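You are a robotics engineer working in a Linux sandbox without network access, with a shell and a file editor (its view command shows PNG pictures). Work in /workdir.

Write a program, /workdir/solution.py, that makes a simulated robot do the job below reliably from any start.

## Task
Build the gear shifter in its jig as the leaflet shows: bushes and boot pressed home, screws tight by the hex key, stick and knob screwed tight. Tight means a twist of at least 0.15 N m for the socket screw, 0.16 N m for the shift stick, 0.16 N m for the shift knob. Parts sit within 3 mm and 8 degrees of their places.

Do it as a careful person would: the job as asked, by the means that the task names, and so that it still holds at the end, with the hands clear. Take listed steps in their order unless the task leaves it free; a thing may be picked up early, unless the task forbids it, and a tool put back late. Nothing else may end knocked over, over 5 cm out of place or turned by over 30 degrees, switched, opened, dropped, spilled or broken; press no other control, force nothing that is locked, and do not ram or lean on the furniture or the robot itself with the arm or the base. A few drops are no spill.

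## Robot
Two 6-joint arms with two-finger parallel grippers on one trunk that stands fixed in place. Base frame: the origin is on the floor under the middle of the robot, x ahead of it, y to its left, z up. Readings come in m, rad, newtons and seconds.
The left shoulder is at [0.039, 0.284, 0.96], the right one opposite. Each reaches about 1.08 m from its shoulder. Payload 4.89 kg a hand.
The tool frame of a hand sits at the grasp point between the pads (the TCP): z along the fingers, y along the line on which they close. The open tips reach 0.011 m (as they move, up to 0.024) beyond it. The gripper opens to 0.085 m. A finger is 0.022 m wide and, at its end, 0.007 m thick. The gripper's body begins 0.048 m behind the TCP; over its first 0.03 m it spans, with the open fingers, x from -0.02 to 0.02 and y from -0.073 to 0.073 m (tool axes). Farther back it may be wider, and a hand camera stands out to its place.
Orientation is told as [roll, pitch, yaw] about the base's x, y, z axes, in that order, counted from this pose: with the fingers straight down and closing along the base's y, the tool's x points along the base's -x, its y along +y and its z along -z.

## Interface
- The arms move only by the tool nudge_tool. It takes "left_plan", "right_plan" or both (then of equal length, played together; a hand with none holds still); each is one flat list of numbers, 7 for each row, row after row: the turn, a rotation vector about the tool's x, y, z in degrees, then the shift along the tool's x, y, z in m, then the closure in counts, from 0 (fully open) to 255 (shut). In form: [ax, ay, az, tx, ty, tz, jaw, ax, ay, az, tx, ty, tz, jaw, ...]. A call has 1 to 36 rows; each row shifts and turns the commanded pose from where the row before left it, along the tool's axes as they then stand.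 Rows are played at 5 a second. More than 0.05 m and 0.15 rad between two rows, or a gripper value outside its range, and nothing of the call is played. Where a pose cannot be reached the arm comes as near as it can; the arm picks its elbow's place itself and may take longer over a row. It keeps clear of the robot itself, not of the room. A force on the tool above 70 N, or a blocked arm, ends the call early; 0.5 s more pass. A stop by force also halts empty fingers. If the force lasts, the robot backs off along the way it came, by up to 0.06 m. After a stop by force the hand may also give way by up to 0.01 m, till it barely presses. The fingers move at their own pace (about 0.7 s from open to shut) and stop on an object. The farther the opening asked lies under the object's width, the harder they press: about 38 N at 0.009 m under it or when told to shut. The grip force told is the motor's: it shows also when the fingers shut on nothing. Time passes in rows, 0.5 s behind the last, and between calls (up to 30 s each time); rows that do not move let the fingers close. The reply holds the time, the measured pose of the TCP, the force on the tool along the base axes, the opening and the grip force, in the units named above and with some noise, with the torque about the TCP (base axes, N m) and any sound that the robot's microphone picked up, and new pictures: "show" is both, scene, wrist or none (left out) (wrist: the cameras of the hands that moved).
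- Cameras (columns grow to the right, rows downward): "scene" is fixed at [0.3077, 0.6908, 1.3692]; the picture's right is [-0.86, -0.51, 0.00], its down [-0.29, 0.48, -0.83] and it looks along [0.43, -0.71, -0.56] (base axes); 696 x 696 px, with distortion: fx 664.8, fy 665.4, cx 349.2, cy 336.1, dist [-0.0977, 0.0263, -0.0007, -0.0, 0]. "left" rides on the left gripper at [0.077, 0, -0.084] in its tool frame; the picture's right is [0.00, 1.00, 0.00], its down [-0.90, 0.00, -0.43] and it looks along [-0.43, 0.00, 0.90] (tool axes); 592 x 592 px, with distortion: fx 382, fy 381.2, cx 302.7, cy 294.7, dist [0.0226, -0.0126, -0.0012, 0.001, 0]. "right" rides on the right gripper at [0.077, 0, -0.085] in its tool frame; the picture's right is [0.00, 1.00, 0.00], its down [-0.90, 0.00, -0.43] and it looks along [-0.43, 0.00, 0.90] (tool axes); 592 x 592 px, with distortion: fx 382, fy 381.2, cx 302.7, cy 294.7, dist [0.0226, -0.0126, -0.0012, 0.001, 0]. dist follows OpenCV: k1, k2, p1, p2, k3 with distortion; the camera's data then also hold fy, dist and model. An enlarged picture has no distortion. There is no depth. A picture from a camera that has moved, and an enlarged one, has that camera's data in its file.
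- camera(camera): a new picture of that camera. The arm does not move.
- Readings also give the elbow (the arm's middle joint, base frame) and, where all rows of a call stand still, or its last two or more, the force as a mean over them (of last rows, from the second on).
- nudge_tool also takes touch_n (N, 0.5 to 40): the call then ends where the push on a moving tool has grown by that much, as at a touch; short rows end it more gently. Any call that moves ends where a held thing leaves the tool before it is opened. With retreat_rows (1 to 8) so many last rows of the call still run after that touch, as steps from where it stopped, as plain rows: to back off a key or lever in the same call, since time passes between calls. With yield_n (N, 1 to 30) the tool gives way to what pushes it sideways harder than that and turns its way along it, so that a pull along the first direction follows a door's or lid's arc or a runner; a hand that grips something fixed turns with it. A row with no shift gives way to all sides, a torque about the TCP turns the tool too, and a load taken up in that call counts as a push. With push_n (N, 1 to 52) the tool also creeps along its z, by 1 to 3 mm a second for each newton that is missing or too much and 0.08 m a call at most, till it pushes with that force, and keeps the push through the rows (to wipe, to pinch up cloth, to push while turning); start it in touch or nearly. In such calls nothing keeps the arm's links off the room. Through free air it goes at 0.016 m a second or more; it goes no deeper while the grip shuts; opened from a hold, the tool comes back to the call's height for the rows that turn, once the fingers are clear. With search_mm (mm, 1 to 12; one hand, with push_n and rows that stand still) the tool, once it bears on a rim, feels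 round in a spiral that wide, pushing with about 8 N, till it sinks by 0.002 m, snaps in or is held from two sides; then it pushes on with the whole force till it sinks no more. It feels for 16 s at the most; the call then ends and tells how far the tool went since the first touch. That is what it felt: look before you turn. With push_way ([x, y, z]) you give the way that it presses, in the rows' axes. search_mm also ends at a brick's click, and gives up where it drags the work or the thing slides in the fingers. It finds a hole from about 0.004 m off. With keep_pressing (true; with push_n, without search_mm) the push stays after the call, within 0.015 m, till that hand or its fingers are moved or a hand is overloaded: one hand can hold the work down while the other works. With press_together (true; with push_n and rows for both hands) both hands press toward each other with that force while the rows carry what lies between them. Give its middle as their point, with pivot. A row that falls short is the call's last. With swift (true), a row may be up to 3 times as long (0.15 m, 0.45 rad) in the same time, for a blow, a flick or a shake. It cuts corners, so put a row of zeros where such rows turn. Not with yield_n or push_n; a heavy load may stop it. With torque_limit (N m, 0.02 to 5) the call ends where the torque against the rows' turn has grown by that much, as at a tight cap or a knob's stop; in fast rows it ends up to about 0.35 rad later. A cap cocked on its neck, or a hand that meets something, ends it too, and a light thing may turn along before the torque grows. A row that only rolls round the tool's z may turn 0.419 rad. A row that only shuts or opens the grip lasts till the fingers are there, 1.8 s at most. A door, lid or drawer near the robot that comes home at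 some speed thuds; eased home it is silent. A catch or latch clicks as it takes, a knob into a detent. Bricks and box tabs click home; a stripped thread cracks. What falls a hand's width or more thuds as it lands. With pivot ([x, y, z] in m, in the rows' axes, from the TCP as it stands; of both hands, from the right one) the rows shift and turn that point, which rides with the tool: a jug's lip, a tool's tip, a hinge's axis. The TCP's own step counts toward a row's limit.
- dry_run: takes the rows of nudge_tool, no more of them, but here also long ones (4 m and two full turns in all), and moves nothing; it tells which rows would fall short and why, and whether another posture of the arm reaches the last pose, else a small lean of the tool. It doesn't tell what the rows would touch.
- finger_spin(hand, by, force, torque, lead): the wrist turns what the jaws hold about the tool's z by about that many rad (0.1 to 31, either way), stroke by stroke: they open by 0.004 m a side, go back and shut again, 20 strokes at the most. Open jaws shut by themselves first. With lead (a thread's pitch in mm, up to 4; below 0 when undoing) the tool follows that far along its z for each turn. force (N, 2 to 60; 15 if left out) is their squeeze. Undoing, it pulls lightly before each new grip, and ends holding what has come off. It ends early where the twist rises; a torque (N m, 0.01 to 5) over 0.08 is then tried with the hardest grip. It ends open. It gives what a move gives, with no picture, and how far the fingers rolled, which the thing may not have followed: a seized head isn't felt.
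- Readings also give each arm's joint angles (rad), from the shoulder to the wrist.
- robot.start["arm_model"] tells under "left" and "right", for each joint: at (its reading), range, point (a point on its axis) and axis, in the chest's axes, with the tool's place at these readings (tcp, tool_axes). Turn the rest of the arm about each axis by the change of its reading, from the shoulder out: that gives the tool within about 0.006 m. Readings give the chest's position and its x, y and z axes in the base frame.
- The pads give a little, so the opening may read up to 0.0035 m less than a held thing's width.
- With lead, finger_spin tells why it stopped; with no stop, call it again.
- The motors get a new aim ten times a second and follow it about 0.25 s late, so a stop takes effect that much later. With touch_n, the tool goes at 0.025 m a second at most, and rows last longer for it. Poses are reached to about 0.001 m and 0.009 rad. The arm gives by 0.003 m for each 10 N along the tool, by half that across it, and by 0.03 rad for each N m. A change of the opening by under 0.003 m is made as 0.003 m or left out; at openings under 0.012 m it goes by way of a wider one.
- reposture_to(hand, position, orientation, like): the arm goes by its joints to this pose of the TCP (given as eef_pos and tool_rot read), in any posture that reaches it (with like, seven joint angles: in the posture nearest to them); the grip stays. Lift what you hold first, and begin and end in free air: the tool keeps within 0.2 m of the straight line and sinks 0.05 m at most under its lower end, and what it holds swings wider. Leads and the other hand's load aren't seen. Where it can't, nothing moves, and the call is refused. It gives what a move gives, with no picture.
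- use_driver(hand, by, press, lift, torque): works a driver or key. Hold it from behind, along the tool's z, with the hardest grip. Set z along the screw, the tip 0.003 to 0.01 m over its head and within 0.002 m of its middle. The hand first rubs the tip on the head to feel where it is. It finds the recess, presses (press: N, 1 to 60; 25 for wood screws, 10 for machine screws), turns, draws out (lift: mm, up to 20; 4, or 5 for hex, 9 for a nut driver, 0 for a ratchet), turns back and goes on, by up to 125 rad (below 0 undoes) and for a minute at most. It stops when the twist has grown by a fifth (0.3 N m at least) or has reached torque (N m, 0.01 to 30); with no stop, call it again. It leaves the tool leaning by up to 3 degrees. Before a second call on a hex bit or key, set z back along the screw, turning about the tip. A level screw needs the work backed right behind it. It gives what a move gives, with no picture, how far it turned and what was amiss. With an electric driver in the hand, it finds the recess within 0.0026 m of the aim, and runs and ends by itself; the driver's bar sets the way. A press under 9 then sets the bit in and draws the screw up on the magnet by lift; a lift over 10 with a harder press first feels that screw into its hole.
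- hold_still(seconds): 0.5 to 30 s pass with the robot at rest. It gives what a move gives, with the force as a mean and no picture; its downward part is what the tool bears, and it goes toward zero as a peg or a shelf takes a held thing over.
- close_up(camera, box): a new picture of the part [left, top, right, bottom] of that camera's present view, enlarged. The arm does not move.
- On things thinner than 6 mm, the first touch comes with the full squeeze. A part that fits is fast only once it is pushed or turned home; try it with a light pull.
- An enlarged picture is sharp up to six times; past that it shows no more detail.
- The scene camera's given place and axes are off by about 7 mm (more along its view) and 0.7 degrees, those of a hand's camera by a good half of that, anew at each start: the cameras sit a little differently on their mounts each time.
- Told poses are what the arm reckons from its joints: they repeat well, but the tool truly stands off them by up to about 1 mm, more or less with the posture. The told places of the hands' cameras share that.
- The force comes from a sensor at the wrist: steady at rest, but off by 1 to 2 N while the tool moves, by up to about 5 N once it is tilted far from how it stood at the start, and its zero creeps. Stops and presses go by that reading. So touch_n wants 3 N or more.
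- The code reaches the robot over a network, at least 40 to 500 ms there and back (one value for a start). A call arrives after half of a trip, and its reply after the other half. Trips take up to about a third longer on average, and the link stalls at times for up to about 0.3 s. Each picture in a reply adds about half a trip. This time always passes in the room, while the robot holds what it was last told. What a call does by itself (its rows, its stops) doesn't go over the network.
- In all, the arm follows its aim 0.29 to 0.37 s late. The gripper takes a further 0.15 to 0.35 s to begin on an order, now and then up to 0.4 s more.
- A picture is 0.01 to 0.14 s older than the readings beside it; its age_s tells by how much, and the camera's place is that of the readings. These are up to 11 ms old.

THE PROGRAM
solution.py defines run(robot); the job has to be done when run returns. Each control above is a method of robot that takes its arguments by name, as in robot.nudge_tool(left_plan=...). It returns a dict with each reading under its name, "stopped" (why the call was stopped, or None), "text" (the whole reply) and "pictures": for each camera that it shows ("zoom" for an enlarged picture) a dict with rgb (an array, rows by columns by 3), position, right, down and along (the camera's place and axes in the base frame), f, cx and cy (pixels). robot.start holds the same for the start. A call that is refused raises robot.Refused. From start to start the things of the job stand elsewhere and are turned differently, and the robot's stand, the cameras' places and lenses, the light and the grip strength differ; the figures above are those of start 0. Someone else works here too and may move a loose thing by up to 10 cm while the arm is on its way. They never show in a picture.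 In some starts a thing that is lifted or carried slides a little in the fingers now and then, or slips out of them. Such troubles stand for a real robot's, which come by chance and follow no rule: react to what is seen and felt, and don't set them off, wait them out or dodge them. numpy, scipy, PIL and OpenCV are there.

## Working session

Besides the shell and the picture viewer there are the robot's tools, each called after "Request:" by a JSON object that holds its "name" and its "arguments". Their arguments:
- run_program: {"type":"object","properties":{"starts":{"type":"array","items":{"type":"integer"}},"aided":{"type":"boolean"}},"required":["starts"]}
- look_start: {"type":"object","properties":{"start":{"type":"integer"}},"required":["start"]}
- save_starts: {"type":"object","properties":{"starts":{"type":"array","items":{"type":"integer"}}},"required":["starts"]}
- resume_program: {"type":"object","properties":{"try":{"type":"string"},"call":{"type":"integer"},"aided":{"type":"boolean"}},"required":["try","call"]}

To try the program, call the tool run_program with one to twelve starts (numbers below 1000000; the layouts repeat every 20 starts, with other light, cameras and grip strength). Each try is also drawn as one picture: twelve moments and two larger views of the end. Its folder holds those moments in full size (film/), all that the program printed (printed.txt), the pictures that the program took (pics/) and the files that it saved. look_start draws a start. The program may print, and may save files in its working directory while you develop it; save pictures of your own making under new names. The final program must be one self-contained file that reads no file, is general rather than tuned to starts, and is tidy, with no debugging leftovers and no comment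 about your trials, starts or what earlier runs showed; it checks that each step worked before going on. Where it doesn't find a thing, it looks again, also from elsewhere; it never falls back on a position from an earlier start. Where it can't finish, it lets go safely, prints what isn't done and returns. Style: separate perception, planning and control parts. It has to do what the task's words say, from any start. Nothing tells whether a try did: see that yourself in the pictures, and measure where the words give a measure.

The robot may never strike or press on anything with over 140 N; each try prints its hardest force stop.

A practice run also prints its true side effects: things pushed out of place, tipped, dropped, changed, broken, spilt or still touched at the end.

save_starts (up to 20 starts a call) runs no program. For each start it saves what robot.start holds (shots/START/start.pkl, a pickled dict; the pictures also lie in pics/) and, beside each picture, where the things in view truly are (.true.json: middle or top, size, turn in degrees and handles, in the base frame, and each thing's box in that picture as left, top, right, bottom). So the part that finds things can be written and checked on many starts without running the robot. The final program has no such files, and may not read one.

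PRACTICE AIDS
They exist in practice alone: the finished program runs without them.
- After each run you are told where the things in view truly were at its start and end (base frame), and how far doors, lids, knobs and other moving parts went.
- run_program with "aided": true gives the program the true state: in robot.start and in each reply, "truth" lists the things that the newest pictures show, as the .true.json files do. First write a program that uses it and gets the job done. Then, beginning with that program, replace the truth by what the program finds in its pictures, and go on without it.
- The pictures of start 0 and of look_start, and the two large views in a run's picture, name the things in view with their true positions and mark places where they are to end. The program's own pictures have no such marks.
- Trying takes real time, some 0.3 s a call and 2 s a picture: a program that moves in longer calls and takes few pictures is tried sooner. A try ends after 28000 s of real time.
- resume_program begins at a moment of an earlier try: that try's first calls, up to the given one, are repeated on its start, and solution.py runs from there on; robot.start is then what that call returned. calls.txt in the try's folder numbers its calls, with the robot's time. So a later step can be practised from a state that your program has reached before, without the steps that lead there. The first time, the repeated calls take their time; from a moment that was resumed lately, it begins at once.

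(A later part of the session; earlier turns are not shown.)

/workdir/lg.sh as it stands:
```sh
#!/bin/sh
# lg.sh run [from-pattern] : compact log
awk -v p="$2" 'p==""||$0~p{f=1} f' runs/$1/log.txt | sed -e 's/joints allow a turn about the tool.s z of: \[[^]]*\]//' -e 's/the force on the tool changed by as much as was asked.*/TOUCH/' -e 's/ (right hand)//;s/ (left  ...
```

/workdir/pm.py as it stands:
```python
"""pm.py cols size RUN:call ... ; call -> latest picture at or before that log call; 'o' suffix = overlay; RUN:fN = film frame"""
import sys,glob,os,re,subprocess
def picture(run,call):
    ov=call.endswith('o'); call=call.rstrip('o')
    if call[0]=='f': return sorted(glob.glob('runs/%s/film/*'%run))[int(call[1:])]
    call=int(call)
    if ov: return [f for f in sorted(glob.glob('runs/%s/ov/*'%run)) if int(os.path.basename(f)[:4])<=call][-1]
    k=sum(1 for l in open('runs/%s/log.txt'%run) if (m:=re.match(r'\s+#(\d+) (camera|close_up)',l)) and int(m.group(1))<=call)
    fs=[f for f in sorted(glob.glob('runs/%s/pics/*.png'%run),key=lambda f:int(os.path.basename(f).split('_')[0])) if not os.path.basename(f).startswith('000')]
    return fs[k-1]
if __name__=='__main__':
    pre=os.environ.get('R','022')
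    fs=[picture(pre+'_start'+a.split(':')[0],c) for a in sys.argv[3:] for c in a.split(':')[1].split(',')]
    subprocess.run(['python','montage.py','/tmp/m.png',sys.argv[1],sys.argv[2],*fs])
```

```bash
cd /workdir && echo "=== 43"; W=170 ./lg.sh 023_start43 | grep -B30 -m1 "key sticks" | grep -v "^ *File\|~~\|\^^"; echo "=== 53"; W=150 ./lg.sh 023_start53 | grep -n "plan lever\|lower lever\|work_in\|fit_height lever\|not seen\|fit_resting\|fit lever\|fit jig" | sed -n 20,70p
```

```text
=== 43
 > wind turned 122 twist 0.04 zero [0.17 2.47 1.08 -0.23 0.11 -0.06]
 #511 t1421.8 R 3r j237 -> [861.6 44.7 958.9] [-0.9 -34.9 -31.1] F[0. 2.1 1.2] T[-0.19 0.1 -0.13] o18.0 g44 
 #512 t1423.5 R 3r j237 -> [861.7 44.8 958.8] [-0.9 -34.9 -32.1] F[-0.5 2.1 1.2] T[-0.22 0.05 -0.06] o18.0 g44 
 #513 t1425.5 R 8r j237 {'touch_n': 5.560420646914478} -> [862.1 44.7 958.9] [-0.9 -34.8 -32.2] F[-0.8 2.4 -0.6] T[-0.19 0.15 -0.11] o18.0 g44 stopped in row 5: TOUCH
 #514 t1427.1 R 3r j237 -> [861.6 44.7 958.4] [-0.8 -35. -30.5] F[0.1 2.4 2.7] T[-0.2 -0.06 -0.14] o18.0 g44 
 #515 t1428.8 R 3r j237 -> [861.4 44.8 958.4] [-0.8 -35.1 -31.8] F[-0.1 2.5 4.4] T[-0.24 0.09 -0.17] o18.0 g44 
 #516 t1430.4 R 3r j237 -> [861.8 44.8 958.4] [-0.8 -34.9 -33.1] F[-0.5 2.3 4.6] T[-0.19 0.04 -0.04] o18.0 g44 
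 #517 t1432.7 R 8r j237 {'touch_n': 8.56492384199734} -> [862.1 44.6 958.4] [-0.8 -34.8 -33.2] F[-0.4 2.3 -1.5] T[-0.18 0.17 -0.1 ] o18.0 g44 stopped in row 7: TOUCH
 #518 t1434.3 R 3r j237 -> [862.1 45.1 958.5] [-0.8 -34.8 -37.1] F[-0.7 2.3 3.4] T[-0.23 0.13 -0.02] o18.0 g44 
 #519 t1436.0 R 3r j237 -> [861.7 45.2 958.4] [-0.8 -34.9 -36.2] F[0. 2.8 4.6] T[-0.24 0.08 -0.17] o18.0 g44 
 #520 t1437.6 R 3r j237 -> [861.8 45.5 958.3] [-0.8 -34.9 -37.6] F[-0.3 2. 3.9] T[-0.23 0.06 -0.01] o18.0 g44 
 #521 t1439.3 R 3r j237 -> [861.6 45.5 958.3] [-0.7 -35. -36.6] F[-0.1 2.6 4.4] T[-0.22 0.05 -0.15] o18.0 g44 
 #522 t1440.9 R 3r j237 -> [861.7 45.6 958.3] [-0.8 -35. -37.9] F[-0.3 2.1 4.3] T[-0.23 0.13 -0.02] o18.0 g44 
 #523 t1443.2 R 8r j237 {'touch_n': 8.343750079983657} -> [862.1 45.5 958.4] [-0.9 -34.8 -37.7] F[-0.5 2.7 -2.5] T[-0.24 0.13 -0.1 ] o18.0 g44 stopped in row 7: TOUCH
 #524 t1444.9 R 3r j237 -> [861.6 45.5 958.2] [-0.8 -35. -32.1] F[-0.3 2.7 4. ] T[-0.24 -0.01 -0.16] o18.0 g44 
 #525 t1446.6 R 3r j237 -> [861.6 45.7 958.2] [-0.8 -35. -33.7] F[-0.5 2.8 3.9] T[-0.28 -0.01 -0.15] o18.0 g44 
 #526 t1448.3 R 3r j237 -> [861.3 45.9 958.2] [-0.8 -35.2 -35.1] F[1. 2.5 5.1] T[-0.25 -0.06 -0.18] o18.0 g44 
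 #527 t1449.9 R 3r j237 -> [861.8 46. 958.2] [-1. -35.1 -36.4] F[0.7 2.5 3.8] T[-0.39 -0.12 -0.17] o18.0 g44 
 #528 t1451.5 R 3r j237 -> [862. 46.1 958.4] [-1. -35.1 -37.8] F[-0.5 2. 5. ] T[-0.28 0.06 -0.02] o18.0 g44 
 #529 t1453.8 R 8r j237 {'touch_n': 8.864298609732609} -> [862.5 45.8 958.6] [-1. -34.9 -38.1] F[-0.9 2.9 -2.1] T[-0.21 0.18 -0.13] o18.0 g44 stopped in row 7: TOUCH
 #530 t1455.7 R 4r j237 -> [861.5 45.8 958.7] [-0.4 -34.8 -45.8] F[1.1 3.4 3.9] T[-0.1 0.13 0.11] o18.0 g44 
 #531 t1457.4 R 3r j237 -> [862.5 46.3 958.4] [-1. -34.6 -44.1] F[0.7 4. 3.7] T[-0.16 0.05 -0.2 ] o18.0 g44 
 #532 t1459.0 R 3r j237 -> [861.3 46.2 958.3] [-0.5 -34.9 -45.7] F[0.5 2.8 5. ] T[-0.14 0.11 -0.05] o18.0 g44 
 #533 t1461.5 R 8r j237 {'touch_n': 9.02404336021793} -> [861.7 45.9 958.4] [-0.4 -34.8 -45.7] F[-0.3 3.3 -2.3] T[-0.13 0.22 -0.1 ] o18.0 g44 stopped in row 7: TOUCH
 #534 t1463.1 R 3r j237 -> [861.8 46. 958.2] [-0.3 -35.1 -41.9] F[1.6 2.6 2.9] T[-0.31 -0.12 -0.17] o18.0 g44 
 twist -= arm.draw_out(screw.top, SOCKET_DEPTH + 3 * MM)
 raise Trouble("the key sticks in a screw")
=== 53
69: fit lever 0.32 (919.3 61.1 745.4 | -67.0 14.0 21.9) moved [-0.78 -0.43 0.65]
70: fit lever 0.28 (918.9 60.8 745.6 | 17.2 66.7 124.2) moved [-0.1 -0.24 0.18]
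71: fit lever 0.28 (918.7 60.9 745.5 | 17.3 66.6 124.2) moved [0.03 0.08 -0.02]
72: > fit_resting lever 0.71 mid [899.2 91.2 756.4] tilt 104
75: plan lever None
76: plan lever None
77: plan lever left 4.0 w14 gap6.0 [10. -4. -57.]
78: plan lever left 3.9 w14 gap6.0 [-10. 4. 123.]
79: plan lever left 3.9 w14 gap6.0 [-10. 4. 123.]
82: fit lever 0.61 (870.6 131.1 767.5 | 107.8 38.0 47.0) moved [0.22 -0.11 -0.98]
89: fit lever 0.41 (777.0 399.5 771.4 | 102.6 44.4 -81.1) moved [0.89 -0.35 -2.28]
90: fit lever 0.51 (777.3 399.6 771.5 | 105.4 44.0 -78.9) moved [-0.06 0.05 0.88]
93: > lower lever -2.4
102: fit lever 0.75 (772.6 395.3 755.4 | 102.9 61.1 -81.0) moved [0.16 -0.07 -1.1 ]
103: fit lever 0.69 (772.4 395.3 755.4 | 102.9 61.4 -81.0) moved [-0.13 0. 0.08]
104: fit lever 0.69 (772.4 395.3 755.4 | 102.9 61.4 -81.0) moved [-0.01 -0. 0. ]
105: fit lever 0.75 (772.6 395.3 755.4 | 103.0 61.3 -81.0) moved [0.18 -0.78 -0.81]
106: fit lever 0.69 (772.4 395.3 755.4 | 102.9 61.4 -81.0) moved [-0.16 -0.01 0.08]
107: fit lever 0.69 (772.4 395.3 755.4 | 102.9 61.4 -81.0) moved [-0.01 0. 0. ]
108: fit lever 0.66 (773.0 395.5 754.7 | 95.6 -0.9 -92.3) moved [0.01 0.49 -1.16]
109: fit lever 0.69 (772.5 395.3 755.4 | -102.9 -61.5 99.0) moved [-0.47 -0.04 0.22]
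110: fit lever 0.69 (772.4 395.3 755.5 | -102.9 -61.4 99.1) moved [-0.01 -0.01 0.01]
111: fit lever 0.35 (664.5 400.8 751.2 | 49.7 86.7 46.4) moved [-0.97 0.75 -0.67]
112: fit lever 0.28 (664.5 400.8 751.3 | 57.4 86.5 54.1) moved [-0.01 -0.12 -0.09]
113: fit lever 0.29 (664.5 400.9 751.3 | 57.8 86.5 54.4) moved [0.04 0.02 -0.02]
114: > fit_resting lever 0.69 mid [722.3 397.4 751. ] tilt 96
115: plan lever left 4.7 w14 gap6.0 [-13. -41. 5.]
136: fit jig 0.71 (830.4 10.1 782.1 | -0.0 -0.1 -90.1) moved [-0.05 0.3 0.03]
159: fit jig 0.75 (830.6 9.9 781.7 | 0.0 0.0 -90.0) moved [0.17 0.1 -0.35]
182: fit jig 0.57 (830.2 10.0 782.0 | 0.1 -0.0 -90.1) moved [-0.25 0.17 -0.06]
212: fit jig 0.51 (829.9 10.2 781.4 | 0.0 0.0 -89.6) moved [-0.57 0.4 -0.63]
241: fit jig 0.59 (829.2 9.4 781.5 | 0.0 0.0 -90.3) moved [-0.57 -0.04 0.08]
250: plan lever left 4.7 w14 gap6.0 [-13. -41. 5.]
251: plan lever left 4.7 w14 gap6.0 [-13. -41. 5.]
254: fit lever 0.59 (772.3 395.5 755.5 | -102.8 -61.5 99.0) moved [1.22 -0.08 -0.81]
261: fit lever 0.42 (828.0 9.8 797.0 | 0.5 -0.6 89.4) moved [-0.46 0.28 -0.3 ]
262: fit lever 0.49 (827.5 5.5 797.0 | 0.9 2.9 89.5) moved [0.02 0.42 -0.07]
263: fit jig 0.68 (830.5 9.3 781.8 | -0.0 0.0 -90.1) moved [0.64 -0.1 0.34]
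266: > lower lever 16.9
274: > work_in lever 14.3
282: > work_in lever 12.5
286: fit lever 0.40 (830.8 11.8 798.0 | -0.4 -1.7 89.9) moved [0.3 0.88 -0.16]
287: fit lever 0.41 (831.3 12.9 796.9 | -0.7 -2.9 89.8) moved [0.05 -0.39 -0.37]
288: fit jig 0.59 (830.1 8.2 780.7 | -0.0 0.2 -89.8) moved [0.28 -1.11 -0.79]
291: > lower lever 13.8
299: > work_in lever 11.0
307: > work_in lever 7.7
311: fit lever 0.35 (830.7 8.1 796.9 | 1.0 -0.8 89.8) moved [-0.09 -0.38 -0.25]
312: fit lever 0.43 (830.4 3.5 798.7 | 1.2 2.2 89.9) moved [-0.09 0.05 -0.09]
313: fit jig 0.57 (830.6 9.1 781.7 | -0.0 0.2 -90.1) moved [0.79 -0.23 0.29]
316: > lower lever 6.5
```

```bash
cd /workdir && W=170 ./lg.sh 023_start43 "#49[0-9] " | sed -n 1,200p | awk '/#50[2-9] |#510 |#53[4-9] |#54[0-3] |dip_key|fit key|fit screw/' | head -32; echo "=== 53"; W=160 ./lg.sh 023_start53 | sed -n 254,375p | grep -v "^ *File\|~~\|\^^" | cut -c1-150 | awk 'NR<32 || NR>56'
```

```text
 fit key 0.77 (812.2 -371.3 743.3 | 0.1 -1.0 -121.0) moved [-0.02 -0.01 -0.3 ]
 fit key 0.80 (862.7 46.1 854.8 | -0.1 1.3 -90.0) moved [-0.08 1.17 0.02]
 fit key 0.80 (862.7 46.1 854.8 | -0.1 1.3 -90.0) moved [-0.08 0.29 0.01]
 fit key 0.80 (862.7 46.1 854.8 | -0.1 1.3 -90.0) moved [-0.08 0.21 0.01]
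 fit screw 0.66 (863.0 44.0 776.5 | -0.2 0.1 159.8) moved [0.05 -0.03 0. ]
 #502 t1402.2 R 2r j237 -> [868.7 39.9 965.8] [0.4 -34.5 89.9] F[-0.8 -2.3 0.2] T[0.22 -0.1 -0.04] o18.0 g44 
 #503 t1403.6 R 2r j237 -> [869.9 40.7 965.3] [0.4 -34.5 89.9] F[-1.3 -2.1 -0.2] T[0.23 -0.15 -0.07] o18.0 g43 
 #504 t1405.7 R 6r j237 {'touch_n': 3.5} -> [870. 40.6 963.6] [0.4 -34.5 89.9] F[-0.9 -2.3 1.3] T[0.26 -0.13 -0.06] o18.0 g44 stopped in row 6: TOUCH
 > dip_key gauge depth 0.1 lean -34.6 tips at 108.1
 #505 t1408.0 R 6r j237 -> [863.2 40.4 989.3] [-0.2 -34.4 90.2] F[-0.8 -2.1 0. ] T[0.22 -0.08 -0.05] o18.0 g44 
 #506 close_up right
 fit key 0.81 (862.8 43.4 855.1 | 0.2 -0.3 -90.0) moved [-0.03 -0. 0. ]
 fit key 0.81 (862.8 43.4 855.1 | 0.2 -0.3 -90.0) moved [-0.03 -0. 0. ]
 fit key 0.81 (862.8 43.4 855.1 | 0.2 -0.3 -90.0) moved [-0.06 -0.04 0. ]
 fit screw 0.67 (862.9 43.8 776.5 | -0.2 0.1 159.8) moved [-0.01 -0.13 0. ]
 #507 t1410.6 R 4r j237 -> [863.2 40.7 976.5] [-0.3 -34.9 90.3] F[-1.2 -2.5 0.2] T[0.25 -0.13 -0.05] o18.0 g44 
 #508 t1413.5 R 9r j237 {'touch_n': 3.5} -> [863.2 39.9 965. ] [-0.3 -34.8 90.3] F[-0.9 -2.3 -0.1] T[0.24 -0.09 -0.03] o18.0 g43 
 #509 t1415.7 R 9r j237 {'touch_n': 3.5} -> [862.8 40.4 961.8] [-0.4 -34.9 90.4] F[-0.6 -1.9 1.3] T[0.21 -0.19 -0.06] o18.0 g44 stopped in row 7: TOUCH
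 > dip_key set depth 1.9 lean -34.9 tips at 107.9
 #510 t1420.2 R 17r j237 {'push_n': 3.893702571366619, 'torque_limit': 0.15, way} -> [861.6 44.7 958.9] [-0.9 -34.9 -32. ] F[0.3 1.3 2.4] T[-0.28 -0.03 0.01] o18.0 g44 
 #534 t1463.1 R 3r j237 -> [861.8 46. 958.2] [-0.3 -35.1 -41.9] F[1.6 2.6 2.9] T[-0.31 -0.12 -0.17] o18.0 g44 
 #535 t1465.5 R 7r j237 -> [861. 46.1 997.6] [-0.4 -35.1 -41.9] F[0. 3. 0.3] T[-0.28 0.07 -0.19] o18.0 g44 
 #536 t1471.5 R 24r j237 -> [812.1 -372.9 934.2] [0.2 -34.7 58.7] F[-1.4 -1.1 1.3] T[0.01 -0.09 -0.02] o18.0 g44 
 #537 close_up right
 fit key 0.81 (813.5 -368.9 800.2 | 0.1 0.4 -121.3) moved [0.07 0.05 0. ]
 fit key 0.81 (813.5 -368.9 800.2 | 0.1 0.4 -121.3) moved [0.07 0.05 0. ]
 fit key 0.81 (813.5 -368.9 800.2 | 0.1 0.4 -121.3) moved [0.12 0.07 0. ]
 #538 t1474.1 R 4r j237 -> [816.6 -374.9 921.3] [0. -34.3 58.8] F[-1.3 -1. 0.9] T[0.03 -0.08 -0.04] o18.0 g44 
 #539 t1476.9 R 9r j237 {'touch_n': 3.5} -> [816.4 -374.6 910.4] [0. -34.2 58.8] F[-1.2 -1.3 1.1] T[0.05 -0.08 -0.02] o18.0 g44 
 #540 t1479.2 R 7r j237 {'touch_n': 3.5} -> [815.9 -374.6 908.2] [0.3 -34.2 58.7] F[-1.3 -1.1 1.7] T[0.07 -0.11 -0.04] o18.0 g44 stopped in row 7: TOUCH
 > dip_key gauge depth -0.6 lean -34.3 tips at 107.9
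 #541 t1481.5 R 6r j237 -> [813.2 -372.8 934.3] [0.3 -34.2 58.7] F[-1.4 -1. 0.5] T[0.06 -0.12 -0.05] o18.0 g43 
=== 53
 fit lever 0.59 (772.3 395.5 755.5 | -102.8 -61.5 99.0) moved [1.22 -0.08 -0.81]
 #138 t357.0 L 4r j177 -> [688.7 403.2 794.7] [-13.5 -41.5 5.7] F[-1.5 -1. -1.3] T[0.12 -0.32 0.14] o26.0 g0 
 #139 t359.0 L 6r j177 {'touch_n': 8.0} -> [688.6 403.2 770.1] [-13.5 -41.5 5.7] F[-1.3 -0.4 -1.2] T[0.04 -0.29 0.09] o26.0 g0 
 #140 t360.8 L 2r j249 -> [688.6 403.3 770. ] [-13.4 -41.5 5.7] F[-1.3 0. -1.5] T[0.05 -0.32 0.1 ] o14.0 g41 
 #141 t362.3 L 4r j249 -> [688.6 403.2 789.8] [-13.4 -41.3 5.7] F[-1. -0.4 -3.3] T[0.04 -0.26 0.07] o14.0 g43 
 #142 t368.8 L 28r j249 -> [836. 31.6 879.7] [-0.3 53.7 71.3] F[-1.9 2.5 -1.4] T[-0.14 -0.15 0.32] o14.0 g42 
 #143 close_up left
 fit lever 0.42 (828.0 9.8 797.0 | 0.5 -0.6 89.4) moved [-0.46 0.28 -0.3 ]
 fit lever 0.49 (827.5 5.5 797.0 | 0.9 2.9 89.5) moved [0.02 0.42 -0.07]
 fit jig 0.68 (830.5 9.3 781.8 | -0.0 0.0 -90.1) moved [0.64 -0.1 0.34]
 #144 t370.7 L 2r j249 -> [837. 31.8 877.1] [-0.9 54.1 71.4] F[-2. 2.3 -1.1] T[-0.07 -0.18 0.34] o14.0 g42 
 #145 t373.3 L 14r j249 {'touch_n': 8.0} -> [837.6 32.1 859.7] [-1. 54.4 71.3] F[-1.6 2.6 1. ] T[-0.16 -0.21 0.39] o14.0 g42 stopped in row 10: TOUCH
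 > lower lever 16.9
 #146 t374.4 L 2r j249 {'push_n': 3.5017089576534284, 'torque_limit': 0.15, way} -> [832.5 32.3 859.9] [-1.8 54.1 82.5] F[-1.5 2.2 2. ] T[-0.23 -0.23 
 #147 t376.1 L 4r j249 {'push_n': 2.994028208070333, 'torque_limit': 0.15, way} -> [841.3 28.9 860. ] [-1.7 53.6 58.5] F[-1.7 2.6 1.5] T[-0.03 -0.21 0
 #148 t377.1 L 6r j249 {'push_n': 3.980404093078704, 'torque_limit': 0.15, way} -> [841.7 30.1 859.8] [-1.5 53.8 61.9] F[-2.2 2.5 -1.2] T[-0.09 -0.18 
 #149 t378.1 L 8r j249 {'push_n': 3.8570761258682156, 'torque_limit': 0.15, way} -> [841.6 27.9 860. ] [-1.5 53.6 57.9] F[-1.8 1.8 0.6] T[-0.05 -0.24 
 #150 t379.0 L 4r j249 {'push_n': 4.018304627737187, 'torque_limit': 0.15, way} -> [841.5 28.1 860. ] [-1.5 53.7 57.9] F[-1.6 1.7 0.7] T[-0.1 -0.2 0.3
 #151 t396.4 L 5r j249 {'push_n': 9.020261812449165, 'search_mm': 3, way} -> [841.8 30.7 857. ] [-1.2 54.2 60.1] F[-3. 2.4 7.7] T[-0.22 0.1 0.23] o13.
 #152 t398.0 L 7r j249 {'touch_n': 8.0} -> [842.9 33.1 857. ] [-1.5 54.7 59.5] F[-2. 2. 3.4] T[-0.09 -0.07 0.26] o13.6 g41 stopped in row 5: TOUCH
 > work_in lever 14.3
 #153 t399.0 L 2r j249 {'push_n': 3.987655814488146, 'torque_limit': 0.15, way} -> [843.3 34.5 856.9] [-1.1 54.4 63.3] F[-1.9 2.7 0.4] T[-0.05 -0.21 0
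 #154 t400.0 L 4r j249 {'push_n': 3.8352893503950973, 'torque_limit': 0.15, way} -> [844.4 32. 857. ] [-1.2 54.3 58.6] F[-0.6 1.7 2. ] T[-0.08 -0.25 0
 #155 t401.0 L 6r j249 {'push_n': 4.027471077721768, 'torque_limit': 0.15, way} -> [848. 33.9 857.2] [-0.5 54.4 61.5] F[-3.8 3.6 2.1] T[-0.12 -0.32 0.
 #156 t402.0 L 8r j249 {'push_n': 3.9432606612035475, 'torque_limit': 0.15, way} -> [844.7 32.4 857.2] [-0.5 54.3 60. ] F[-1.1 1.7 -0.4] T[0.04 -0.16 
 #157 t403.0 L 4r j249 {'push_n': 4.004759058175405, 'torque_limit': 0.15, way} -> [849. 33.8 856.5] [0.3 54.5 63.6] F[-3. 2.9 0.1] T[-0.06 -0.24 0.37
 #158 t420.3 L 5r j249 {'push_n': 8.898552452681077, 'search_mm': 3, way} -> [844.5 33.8 855.4] [-0.4 54.9 60.3] F[-0.8 1. 7.9] T[-0.22 -0.08 0.3 ] o1
 #159 t421.7 L 7r j249 {'touch_n': 8.0} -> [842.3 34. 855. ] [-0.8 55.2 60.2] F[-0.6 1.2 3.6] T[-0.07 -0.13 0.25] o13.6 g42 stopped in row 4: TOUCH
 > work_in lever 12.5
 #160 t423.5 L 5r j249 -> [841.2 33.2 880. ] [-0.1 54.8 60.8] F[-1.4 2.1 -0.6] T[-0.03 -0.14 0.27] o13.6 g42 
 #161 t426.3 L 9r j249 -> [837.3 31.6 880.9] [-1.1 53.4 71.2] F[-1.6 2.2 -0.9] T[-0.06 -0.13 0.27] o13.6 g42 
 #181 close_up left
 fit lever 0.35 (830.7 8.1 796.9 | 1.0 -0.8 89.8) moved [-0.09 -0.38 -0.25]
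 fit lever 0.43 (830.4 3.5 798.7 | 1.2 2.2 89.9) moved [-0.09 0.05 -0.09]
 fit jig 0.57 (830.6 9.1 781.7 | -0.0 0.2 -90.1) moved [0.79 -0.23 0.29]
 #182 t487.0 L 2r j249 -> [837.9 31.2 877.8] [-2.3 54.6 70.2] F[-1.5 1.9 -0.9] T[-0.02 -0.14 0.26] o13.6 g42 
 #183 t490.3 L 14r j249 {'touch_n': 8.0} -> [837.5 32. 849.4] [-2.5 54.9 70. ] F[-2.1 1.3 0.5] T[-0.11 -0.17 0.34] o13.6 g41 stopped in row 14: TOUCH
 > lower lever 6.5
 #184 t491.4 L 2r j249 {'push_n': 4.044804406138855, 'torque_limit': 0.15, way} -> [833.3 32.3 849.2] [-2.6 54.4 82. ] F[-2.1 2.5 2.4] T[-0.23 -0.12 0
 #185 t493.2 L 4r j249 {'push_n': 3.5341223963159782, 'torque_limit': 0.15, way} -> [842.4 28.9 849.5] [-2. 54.3 58.3] F[-2.2 2.4 0.8] T[0.03 -0.07 0.
 #186 t494.2 L 6r j249 {'push_n': 4.546904779730605, 'torque_limit': 0.15, way} -> [843.6 30.7 848.9] [-0.9 54.6 64.5] F[-4. 2.3 2.4] T[-0.07 -0.06 0.
 #187 t495.2 L 8r j249 {'push_n': 4.3494332771084245, 'torque_limit': 0.15, way} -> [843.6 28.5 849.4] [-1.9 54.5 57.8] F[-0.6 1.7 2.9] T[-0.05 -0.17 
 #188 t496.1 L 4r j249 {'push_n': 4.580535873643315, 'torque_limit': 0.15, way} -> [847.7 30.6 848.9] [-0.4 54.8 62.7] F[-6.3 2.5 7.6] T[-0.01 -0.12 0
 #189 t513.8 L 5r j249 {'push_n': 9.45980098392265, 'search_mm': 3, way} -> [844.7 31. 846.5] [-1.8 55.2 58.2] F[-1.9 1.9 7.4] T[-0.14 -0.11 0.31] o13
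 #190 t515.3 L 4r j249 {'touch_n': 8.0} -> [843.3 30.6 846.2] [-2. 55.4 58.5] F[-1.8 1.2 4. ] T[-0.08 -0.12 0.27] o13.6 g42 stopped in row 4: TOUCH
 > work_in lever 3.5
 #191 t516.3 L 2r j249 {'push_n': 4.576788443925442, 'torque_limit': 0.15, way} -> [844.5 32.1 846.3] [-1. 55.4 63. ] F[-3.6 1.6 3.9] T[-0.17 -0.16 0.
 #192 t517.3 L 4r j249 {'push_n': 4.434932074772107, 'torque_limit': 0.15, way} -> [843.3 30.6 846.4] [-1.6 55.2 58.1] F[-1. 1.5 1.2] T[0.03 -0.18 0.2
 #193 t518.2 L 6r j249 {'push_n': 4.606717426323875, 'torque_limit': 0.15, way} -> [846.4 32.3 846.3] [-1. 55.4 60. ] F[-3.1 2.6 0.7] T[0.05 -0.27 0.3
 #194 t519.1 L 8r j249 {'push_n': 4.565987018928864, 'torque_limit': 0.15, way} -> [843.4 30.4 846. ] [-1.1 55.3 58.9] F[-1.1 1.9 0.1] T[0.12 -0.2 0.2
 #195 t520.1 L 4r j249 {'push_n': 4.602887636521439, 'torque_limit': 0.15, way} -> [846.2 32.3 845.5] [0. 55.6 62.3] F[-2. 1.5 0.2] T[0.1 -0.18 0.21] 
 #196 t537.4 L 5r j249 {'push_n': 9.523733755942846, 'search_mm': 3, way} -> [846.2 31.1 842.8] [0.3 56. 62.1] F[-4.9 3.2 7.7] T[0.06 0.09 0.18] o14.0
 #197 t538.8 L 3r j249 {'touch_n': 8.0} -> [845.5 30.3 842.8] [-0.3 56.4 60.5] F[-2.5 2.7 9. ] T[-0.04 -0.01 0.25] o14.0 g42 
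 > work_in lever 0.6
 #198 t541.6 L 2r j189 -> [845.5 30.4 842.9] [-0.3 56.5 60.5] F[-1.8 2. 1.1] T[0. -0.15 0.31] o22.0 g0 
 #199 t543.0 L 5r j189 -> [844.8 29.1 851.6] [-0.9 56.1 60. ] F[-1.6 1.4 0.9] T[0.01 -0.14 0.28] o22.0 g0 left hand out of reach, approached as far as
 #200 close_up left
 > fit_height lever 16.0 score 0.13
 self.let_go(arm, step, jig)
 raise Lost(thing, "is not seen in its seat")
core.Lost: the lever is not seen in its seat

fitting the lever: the lever is not seen in its seat
 #201 t545.6 L 7r j189 -> [843.5 29.4 890.6] [-1.5 55.7 59.6] F[-1.3 1.5 0.5] T[-0.02 -0.11 0.23] o22.0 g0 
 #202 t550.4 L 20r j0 -> [776.2 28.3 956. ] [0.2 -12.1 -19.3] F[0.4 -0.3 0.1] T[0.07 0.06 0.01] o85.2 g0 
 #203 camera left
 #204 t554.7 L 17r j0 -> [841.6 149.6 914.8] [0. -35.8 -94.4] F[-1.3 1.5 0.1] T[-0.12 -0.15 0.16] o85.2 g0 
 #205 camera left
 #206 t562.9 L 36r j0 -> [819.8 21.9 937.4] [-0.1 0. 130.5] F[0.8 -0.2 0.7] T[0.04 0.13 0.01] o85.2 g0 
 #207 close_up left
 fit jig 0.65 (830.6 9.0 781.6 | -0.1 0.0 -90.2) moved [0.75 -0.42 0.17]
 > fit_height lever 0.0 score 0.05
 #208 t569.1 L 26r j0 -> [821.4 12.7 938. ] [-0.1 -12.1 -19.2] F[0.3 0.1 -0.2] T[-0.02 0.03 0.01] o85.2 g0 
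 #209 close_up left
 fit jig 0.61 (830.3 9.2 781.5 | 0.0 0.1 -90.2) moved [0.54 -0.16 -0. ]
 > fit_height lever 9.0 score 0.02
 #210 t572.6 L 12r j0 -> [760. 100.6 1119.9] [0.2 2. -0.1] F[0.9 -0.8 0.7] T[0.13 0.11 -0.02] o85.2 g0 
 #211 camera left
 #212 t575.2 L 9r j0 -> [759.7 360.5 1120.1] [0.2 2. -0.1] F[1. -1.5 0.4] T[0.21 0.13 -0.01] o85.2 g0 
 #213 camera left
 #214 t578.7 L 13r j0 -> [419.5 460.4 1079.9] [-0.1 -0.1 -0.2] F[0.9 -0.6 0.8] T[0.08 0.15 0. ] o85.2 g0 
 #215 t582.3 R 14r j0 -> [758.8 -380.1 1118.1] [-0.1 2.2 0. ] F[0.3 0.1 0.1] T[-0.04 0.03 0.04] o85.2 g0 
 #216 camera right
 #217 t585.4 R 11r j0 -> [758.6 -119.2 1119.3] [-0.1 2.1 0. ] F[0.2 -0.4 0.4] T[0.08 0.03 0.04] o85.2 g0 
 #218 camera right
 > detect lever True ['0.40 [626. 58. 751.] 96', '0.37 [630. 60. 753.] 89', '0.34 [643. 53. 761.] 110', '0.31 [635. 81. 767.] 117']
 #219 t600.6 R 16r j0 -> [419.4 -460.8 1079.7] [0. 0.4 0.1] F[0.4 -0.3 0.3] T[0.03 0.05 0.04] o85.2 g0 
 #220 t606.0 L 23r j0 -> [614.6 -0.5 862.4] [-0.1 -36.3 79. ] F[1.8 -4.1 2.2] T[0.25 0.26 0.17] o85.2 g0 
 #221 close_up left
 #222 t610.9 L 20r j0 -> [641.9 53.2 877.8] [0.2 -0.1 -21.1] F[0.3 -1. 0.6] T[0.15 0.04 0.01] o85.2 g0 
 #223 close_up left
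 #224 t617.0 L 26r j0 -> [686.6 68.9 863.3] [-0.2 -36.2 -170.8] F[0.7 -0.6 2.8] T[0.08 -0.13 -0.08] o85.2 g0 
 #225 close_up left
```

```bash
cd /workdir && R=023 python pm.py 3 560 53:143o,162o,181o,143,162,200 && grep -n "def fit_key_tip" -A22 src/30_perception.py && grep -n "^def search" -A30 src/30_perception.py && grep -n '"lever"' -A3 src/20_shapes.py
```

```text
433:def fit_key_tip(view, key, others):
434-    """Finds where the tip of the held key is; it swings about its handle. Returns the share of its edges found.
435-
436-    The camera can't tell a swing from a slide along the shaft, so the latter has to be felt.
437-    """
438-    expected, eye, handle, fits = key.pose, view.camera[:3, 3], KEY_HANDLE_HEIGHT * UP, []
439-    pivot, shaft = apply(expected, handle), -expected[:3, 2]
440-    for reach in (1 * MM, 4 * MM, 10 * MM):
441-        search(view, key, [expected], reach, others, level=False)
442-        sight = unit(key.pose[:3, 3] - eye)
443-        tip = eye + sight * ((expected[:3, 3] - eye) @ shaft) / (sight @ shaft)
444-        key.pose = turned_about(expected, pivot, np.cross(shaft, unit(tip - pivot)))
445-        support = refine([view], key, (0.1, 0.2, 0.03, 0.6, 0.6, 0.5), others, expected[:3, :3], (6, 4, 2.5, 1.5, 1), pivot=handle)
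446-        fits.append((support, key.pose))
447-    support, key.pose = max(fits, key=lambda fit: fit[0])
448-    return support
449-
450-
451-def fit_tang(views, lever, others):
452-    """Turns the lever about its own axis until its tang agrees with the views."""
453-    tang = Thing("tang", lever.pose)
454-
455-    def score(pose):
200:def search(view, thing, poses, reach, others=(), grain=0.0, level=True):
201-    """Tries a thing near each of the poses and leaves it at the best. Returns the score.
202-
203-    With level it slides on its own height, else across the line of sight.
204-    """
205-    best_score, best_pose = -1.0, thing.pose
206-    for pose in poses:
207-        thing.pose = pose
208-        score, shift = match_outline(view, thing, reach, others, grain)
209-        if score > best_score:
210-            middle = thing.middle
211-            if level:
212-                way = view.on_plane(view.project(middle) + shift, middle[2]) - middle
213-            else:
214-                way = view.camera[:3, :2] @ shift * view.pixel_size(middle)
215-            best_score, best_pose = score, shifted(pose, way)
216-    thing.pose = best_pose
217-    return best_score
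218-
219-
220-def edges_beside(view, pixels, normals, spread):
221-    """The picture's edges across each model point: their offsets in pixels, and their strengths from 0 to 1."""
222-    steps = np.linspace(-3.5 * spread, 3.5 * spread, int(14 * max(spread, 2)) + 1)
223-
224-    def tones(offset):
225-        where = (pixels[:, None] + normals[:, None] * (steps[:, None] + offset)).astype(np.float32)
226-        return cv2.remap(view.tones, where[..., 0], where[..., 1], cv2.INTER_CUBIC, borderMode=cv2.BORDER_REPLICATE)
227-
228-    slope = np.linalg.norm(tones(0.5) - tones(-0.5), axis=2)
229-    before, here, after = slope[:, :-2], slope[:, 1:-1], slope[:, 2:]
230-    strengths = np.where((here >= before) & (here > after), np.tanh(here / 5) ** 2, 0)
267:    "lever": lever_shape(),
268-    "tang": tang_shape(),
269-    "cap": Shape("blue", tilts=(90, 180)).lathe((18, 0), (18, 14.2), (17.2, 15)).circle(13.85, 0).circle(7.5, 15),
270-    "ring": Shape("brass").lathe((17, 0), (17, 5.3), (16.3, 6)).hole(7.5, 6, chamfer=0.7),
--
286:LOOSE_KINDS = ("collar", "cap", "cup", "boot", "plate", "lever")
287-
288-
289-class Thing:
```

View /tmp/m.png

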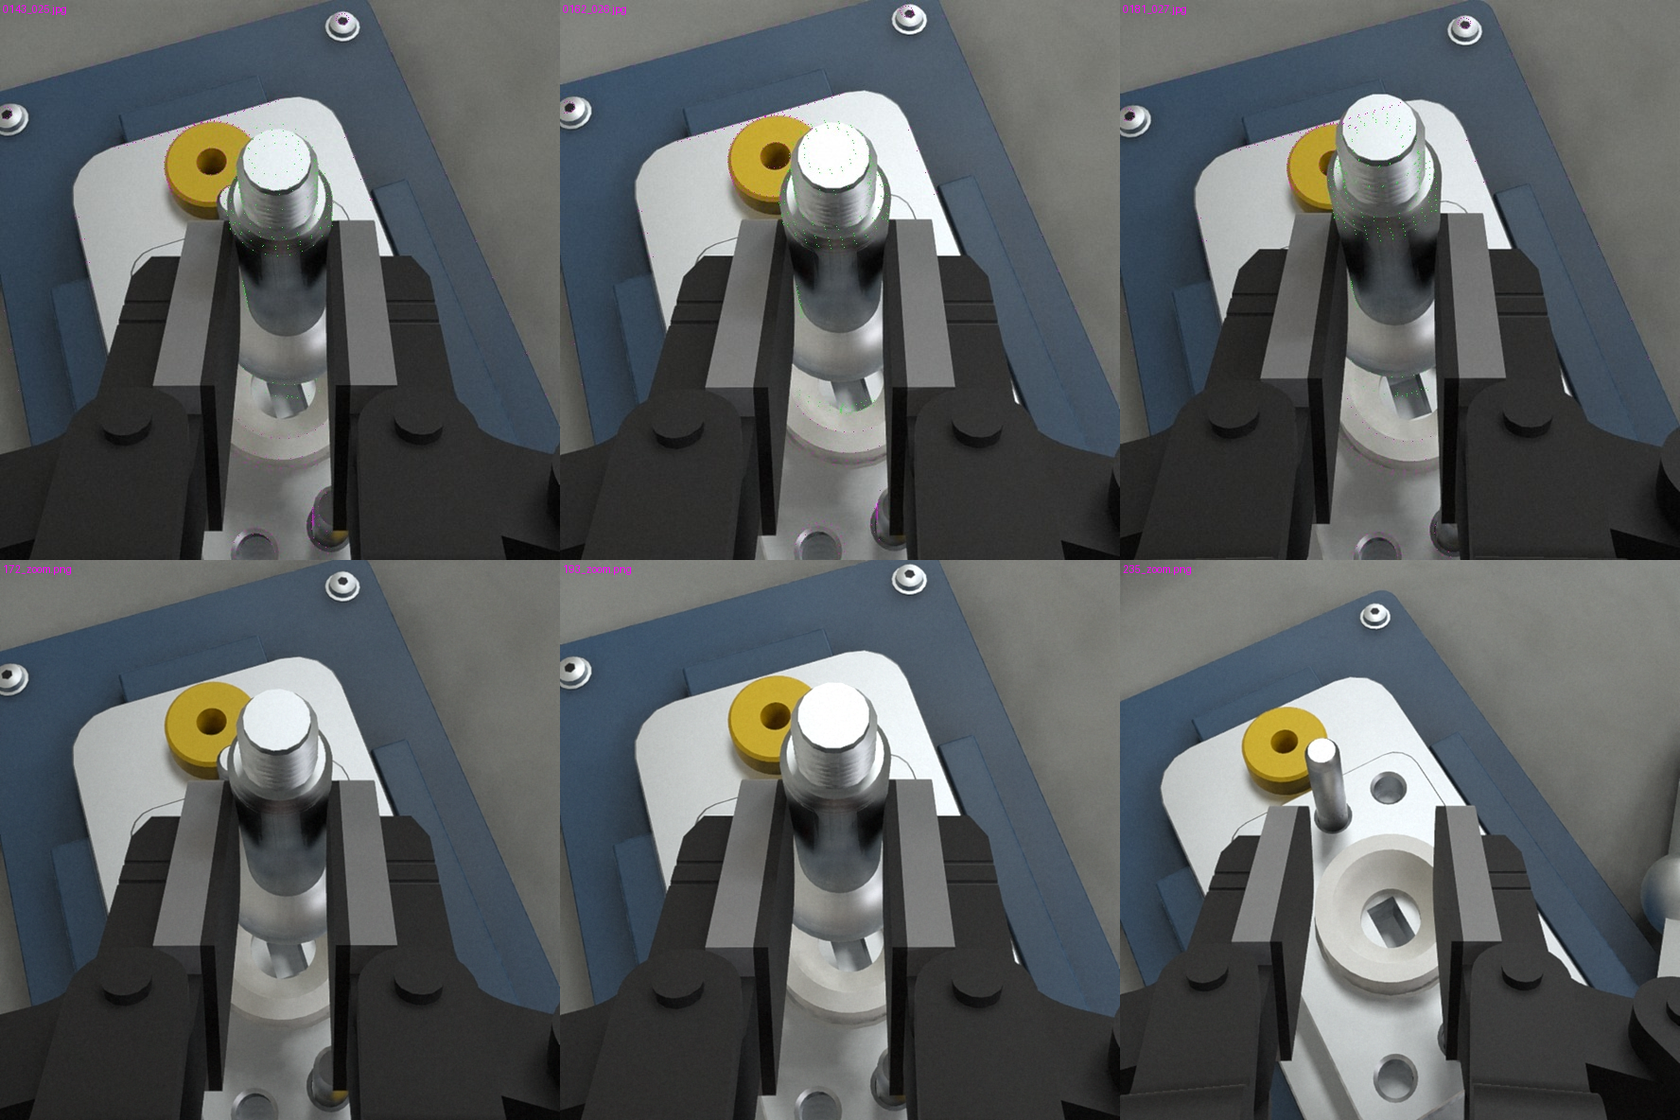

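```bash
cd /workdir && cat replay.py | head -50; cat dv.py; grep -n "def lever_shape" -A22 src/20_shapes.py; grep -h "lower lever\|work_in lever" runs/020_start33/log.txt runs/020_start35/log.txt; sed -n 1,110p src/30_perception.py
```

```text
"""parses a droptest log into test cases with the known state at that moment"""
from dv import *
import re, ast, sys, copy
class Stub:
    def __setstate__(s,d): s.__dict__.update(d if isinstance(d,dict) else {})
class Tup:
    def __new__(c,*a): return object.__new__(c)
class U(pickle.Unpickler):
    def find_class(s,m,n):
        if m=='core' and n in('Eyes','Builder','Shape','Solid','View','Zero'): return Stub
        if m=='core' and n=='Grip': return Tup
        return super().find_class(m,n)
def cases(run):
    job,_,_=U(open(f'runs/{run}/s24.pkl','rb')).load()
    optics={}
    for s,a in job.arms.items():
        o=optics[s]=Optics(); o.__dict__.update(a.optics.__dict__)
    b=Bench(); b.jig=Thing('jig',optics['right'].jig_pose); b.holder=stocked_holder(job.bench.holder.pose)
    b.things=[Thing('leaflet',t.pose) for t in job.bench.things if t.kind=='leaflet']+[b.jig,b.holder]
    fs=[f for f in sorted(glob.glob('runs/%s/pics/*.png'%run),key=lambda f:int(os.path.basename(f).split('_')[0])) if not os.path.basename(f).startswith('000')]
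    L=open(f'runs/{run}/log.txt').read().split('\n'); k=0; pics=[]; out=[]; survey=True; cands=[]; count={}; opening=.0851; hand=None; cur=None; first=None; places={}
    def snap(kind=None):
        things=[Thing(t.kind,t.pose) for t in b.others() if not(t.kind==kind and t.carrier is None and t.kind in LOOSE_KINDS)]
        for t,o in zip(things,[t for t in b.others() if not(t.kind==kind and t.carrier is None and t.kind in LOOSE_KINDS)]): t.moved=np.linalg.norm(o.middle-places.get(o,0))>4*MM
        return things
    for i,l in enumerate(L):
        if m:=re.match(r'\s+#(\d+) t[\d.]+ ([LR]) .*-> \[([^\]]*)\].* o([\d.]+) g',l): opening=float(m[4])*MM; hand=np.array(m[3].split(),float)
        if m:=re.match(r'\s+#(\d+) (camera|close_up) (\w+)',l):
            pics.append((int(m[1]),m[2],m[3],fs[k],opening,hand)); k+=1
            if len(pics)==4: first=pics[:4]
        T=[ast.literal_eval(x[x.index('{'):]) for x in itertools.takewhile(lambda x:'TRUTH' in x,L[i+1:])]
        if m:=re.match(r'\s+> detect (\w+) (\w+) (.*)',l):
            cands=[np.array(re.search(r'\[(.*)\]',c)[1].split(),float)*MM for c in ast.literal_eval(m[3])]
            if survey and T and m[1] in LOOSE_KINDS and not b.spare(m[1]):
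                t=T[0]; c=np.array(t['centre'])*MM
                if t['tilt']<20: b.enter(Thing(m[1],upright((*c[:2],BENCH_HEIGHT),t['yaw']*DEG)))
            if m[2]=='True' and not survey:
                vs=list(itertools.takewhile(lambda p:p[1]=='camera',pics[::-1]))[::-1]
                vs=vs[-4:] if vs and vs[-1][5][2]>1100 else vs[-2:]
                if vs: out.append(dict(run=run,what='find',kind=m[1],call=vs[-1][0],pics=vs,first=first,truth=T,known=snap(m[1]),optics=optics,old=m[3]))
        if m:=re.match(r'\s+> fit_resting (\w+) ([\d.]+) mid \[(.*)\] tilt (\d+)',l):
            mid=np.array(m[3].split(),float)*MM
            near=[c for c in cands if np.linalg.norm(c-mid)<0.035]
            out.append(dict(run=run,what='fit',kind=m[1],call=pics[-1][0],pics=pics[-3:],truth=T,known=snap(m[1]),optics=optics,old=(float(m[2]),mid,int(m[4])),rough=near[0] if near else mid+np.array([4,-3,2])*MM))
            if cur=='prepare' and float(m[2])>.35 and b.spare(m[1]): b.spare(m[1]).pose=upright((*mid[:2],BENCH_HEIGHT),T[0]['yaw']*DEG if T else 0)
        if m:=re.match(r'TASK (\w+)',l):
            if survey: places={t:t.middle for t in b.others()}
            survey=False; cur=m[1]; count[cur]=count.get(cur,-1)+1
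            if cur!='prepare' and b.spare(cur): taken=b.spare(cur); was=taken.pose; b.forget(taken)
        if (m:=re.match(r'RESULT (\w+) .*OK',l)) and cur!='prepare':
"""dev helpers for offline work"""
import json, pickle, glob, os, time
import numpy as np, cv2
from PIL import Image
import core as C
from core import *
def pic(path):
    path=path[:-4] if path.endswith('.png') else path
    d=json.load(open(path+'.json'))
    d={k:(np.array(v) if isinstance(v,list) else v) for k,v in d.items()}
    d['rgb']=np.array(Image.open(path+'.png').convert('RGB'))
    return d
def draw(view,things,others=(),k=1,col=(0,255,0),img=None):
    if img is None: img=cv2.resize(view.rgb,None,fx=k,fy=k,interpolation=cv2.INTER_CUBIC)
    fam=[t for x in things for t in x.family() if t.kind!='leaflet']
    if fam:
        p,_=visible_edges(view,fam,others)
        for u,v in (view.project(p)+0.5)*k-0.5:
            if 0<=u<img.shape[1]-1 and 0<=v<img.shape[0]-1: img[int(round(v)),int(round(u))]=col
    return img
def sheet(imgs,cols,out='view/a.png'):
    h=max(i.shape[0] for i in imgs); w=max(i.shape[1] for i in imgs)
    rows=(len(imgs)+cols-1)//cols
    S=np.zeros((rows*h,cols*w,3),np.uint8)
    for n,i in enumerate(imgs): S[n//cols*h:n//cols*h+i.shape[0],n%cols*w:n%cols*w+i.shape[1]]=i
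    Image.fromarray(S).save(out)
def fmt(pose):
    r=Rotation.from_matrix(pose[:3,:3]).as_euler('xyz',degrees=True)
    return '(%.1f %.1f %.1f | %.1f %.1f %.1f)'%(*(pose[:3,3]*1000),*r)
NAMES={'ball lever':'lever','blue pivot cap':'cap','brass thrust ring':'ring','dowel pin':'pin','dust boot':'boot','red collar':'collar','retainer plate':'plate','shift stick':'stick','socket screw':'screw','white pivot cup':'cup','yellow mount bush':'bush','shift knob':'knob'}
def truth(s):
    seen={}
    for c in ('scene','left','right'):
        for t in json.load(open(f'shots/{s}/pics/000_{c}.true.json'))['things']:
            seen[(t['name'],tuple(t['centre']))]=t
    out={}
    for t in seen.values(): out.setdefault(NAMES.get(t['name'],t['name']),[]).append(t)
    return out
234:def lever_shape():
235-    return tang_shape().pebble(13, 30).lathe((7, 41), (7, 88.2), (6.3, 89), (4.8, 89), (4.8, 99.2), (3, 101), foot=False)
236-
237-
238-def tang_shape():
239-    shape = Shape("metal", 180, tilts=(96,)).slab(6, 3.5, 0, 19, 0.3)
240-    for x, y, _ in box_corners((-6, 6), (-3.5, 3.5), (0,)):
241-        shape.line((x, y, 1), (x, y, 18))
242-    return shape
243-
244-
245-def holder_shape():
246-    shape = Shape("wood", 360).slab(120, 82, -34, 0, 8, x=-42.5, y=6).rectangle(6.5, 4, 0, 0.5, x=-130.5, y=60)
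247-    for kind, (x, y, _) in HOLDER_STOCK:
248-        if kind in HOLDER_BORES:
249-            shape.circle(HOLDER_BORES[kind], 0, x, y)
250-    return shape
251-
252-
253-def leaflet_shape():
254-    """A sheet that slants back from its foot, which is its y axis."""
255-    shape = Shape("white", 360)
256-    shape.solids.append(Solid([(x, y, z) for y in (-212, 212) for x, z in ((-4, 0), (146, 262), (170, 0))]))
  > lower lever -1.8
  > lower lever 1.7
  > work_in lever 0.3
  > lower lever -3.4
  > lower lever 0.8
# ======================================================================================
# Perception
# ======================================================================================


SHAPE_ERROR = 0.12 * MM
WORK_AREA = ((0.55, -0.54), (1.2, 0.6))
RESTING_SLACK = (3, 3, 0.3, 0.05, 0.05, 4)
STOCK_SLACK = (1, 1, 0.3, 0.5, 0.5, 3)
FALLEN_SLACK = (3, 3, 1, 4, 4, 4)
GROUND_LEVELS = np.array([0, -2.5, -5, 2.5, 5]) * MM    # a thing may sink into a hole, or lie on what isn't known
LEVER_PLAY = 0.9 * DEG

# A paint against the bench's grey: log(red / green), log(blue / green), log(green); then how far each may be off.
PAINTS = {
    "white": ((0, 0, 0.42), (0.15, 0.15, 0.2)), "black": ((0, 0, -1.5), (0.25, 0.25, 0.45)),
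    "metal": ((0, 0, 0), (0.15, 0.15, 0.7)), "red": ((1.1, -0.08, -1), (0.35, 0.3, 0.6)),
    "blue": ((-0.65, 0.75, -0.5), (0.35, 0.2, 0.5)), "steel blue": ((-0.5, 0.33, -0.55), (0.22, 0.16, 0.5)),
    "yellow": ((0.07, -1.6, 0.3), (0.15, 0.5, 0.4)), "brass": ((0.14, -0.8, -0.05), (0.13, 0.25, 0.5)),
    "wood": ((0.43, -0.68, -0.25), (0.14, 0.25, 0.5)), "orange": ((0.72, -1.3, -0.1), (0.2, 0.5, 0.5)),
}


class Optics:
    """What is learnt of a hand's camera: how it sits on its mount, and how it shows the bench and the jig."""

    def __init__(self):
        self.correction, self.grey, self.near_edge, self.jig_pose = np.eye(4), None, WORK_AREA[0][0], None


class View:
    """A picture of a hand's camera without its distortion, and the camera's pose."""

    def __init__(self, picture, optics, opening=FULL_OPENING):
        left, _, right = np.linalg.svd(np.column_stack([picture[key] for key in ("right", "down", "along")]))
        self.told = make_pose(picture["position"], left @ right)
        self.optics, self.fingers = optics, gripper_solids(round(opening / MM))
        self.f, self.centre = float(picture["f"]), np.array([picture["cx"], picture["cy"]], float)
        self.rgb = np.ascontiguousarray(picture["rgb"], np.uint8)
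        if picture.get("dist") is not None:
            lens = np.array([[self.f, 0, self.centre[0]], [0, self.f, self.centre[1]], [0, 0, 1]])
            real = lens.copy()
            real[1, 1] = picture.get("fy", self.f)
            maps = cv2.initUndistortRectifyMap(real, np.array(picture["dist"], float), None, lens,
                                               self.rgb.shape[1::-1], cv2.CV_32FC1)
            self.rgb = cv2.remap(self.rgb, *maps, cv2.INTER_CUBIC, borderMode=cv2.BORDER_REPLICATE)
        self.size = np.array(self.rgb.shape[1::-1])
        self.focus = np.ones((1, 1), np.float32)

    def fields(self):
        """What has been worked out from the picture so far."""
        return {}

    @property
    def camera(self):
        return self.told @ self.optics.correction

    @property
    def tool(self):
        return self.told @ inverse(CAMERA_MOUNT)

    def project(self, points, camera=None):
        local = apply(inverse(self.camera if camera is None else camera), points)
        return self.centre + self.f * local[..., :2] / np.maximum(local[..., 2:], 1e-3)

    def rays(self, pixels):
        flat = (np.asarray(pixels, float) - self.centre) / self.f
        return np.concatenate([flat, np.ones_like(flat[..., :1])], -1) @ self.camera[:3, :3].T

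    def on_plane(self, pixels, z):
        rays, eye = self.rays(pixels), self.camera[:3, 3]
        return eye + rays * (z - eye[2]) / np.minimum(rays[..., 2:], -1e-3)

    def pixel_size(self, point):
        return apply(inverse(self.camera), point)[..., 2] / self.f

    def shows(self, pixels, border=3):
        return ((pixels >= border) & (pixels < self.size - border)).all(-1)

    def tones(self):
        """The picture with its dark parts opened up, scaled so that its grain is about 1."""
        tones = cv2.GaussianBlur(np.sqrt(self.rgb.astype(np.float32) + 8), (0, 0), 0.8)
        grain = np.median(np.linalg.norm(tones[::3, 1::3] - tones[::3, :-1:3], axis=2))
        return tones / np.float32(np.clip(grain, 0.03, 0.2))

    def edge_field(self, shrink):
        """Where there are edges and which way they run, as complex numbers of doubled angle."""
        if shrink not in self.fields:
            tones = cv2.resize(self.tones, None, fx=1 / shrink, fy=1 / shrink, interpolation=cv2.INTER_AREA)
            slope = (cv2.Sobel(tones, -1, 1, 0) + 1j * cv2.Sobel(tones, -1, 0, 1)) / 8
            field = (slope * slope).sum(2)
            field *= cv2.resize(self.focus, field.shape[::-1]) / (np.abs(field) + 9 * shrink)
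            self.fields[shrink] = (cv2.GaussianBlur(field.real, (0, 0), 0.7)
                                   + 1j * cv2.GaussianBlur(field.imag, (0, 0), 0.7)).astype(np.complex64)
        return self.fields[shrink]

    def cover(self, pose, solids, mask=None):
        """A mask of the pixels that these solids cover."""
        mask = np.zeros(self.rgb.shape[:2], np.uint8) if mask is None else mask
        for solid in solids:
            pixels = np.clip(self.project(apply(pose, solid.corners)), -4000, 4000)
            cv2.fillConvexPoly(mask, cv2.convexHull(pixels.round().astype(np.int32)), 1)
        return mask

    def spots(self):
        """Where on the bench each pixel lies."""
        return self.on_plane(np.stack(np.meshgrid(*map(np.arange, self.size)), -1), BENCH_HEIGHT)[..., :2].astype(np.float32)
```

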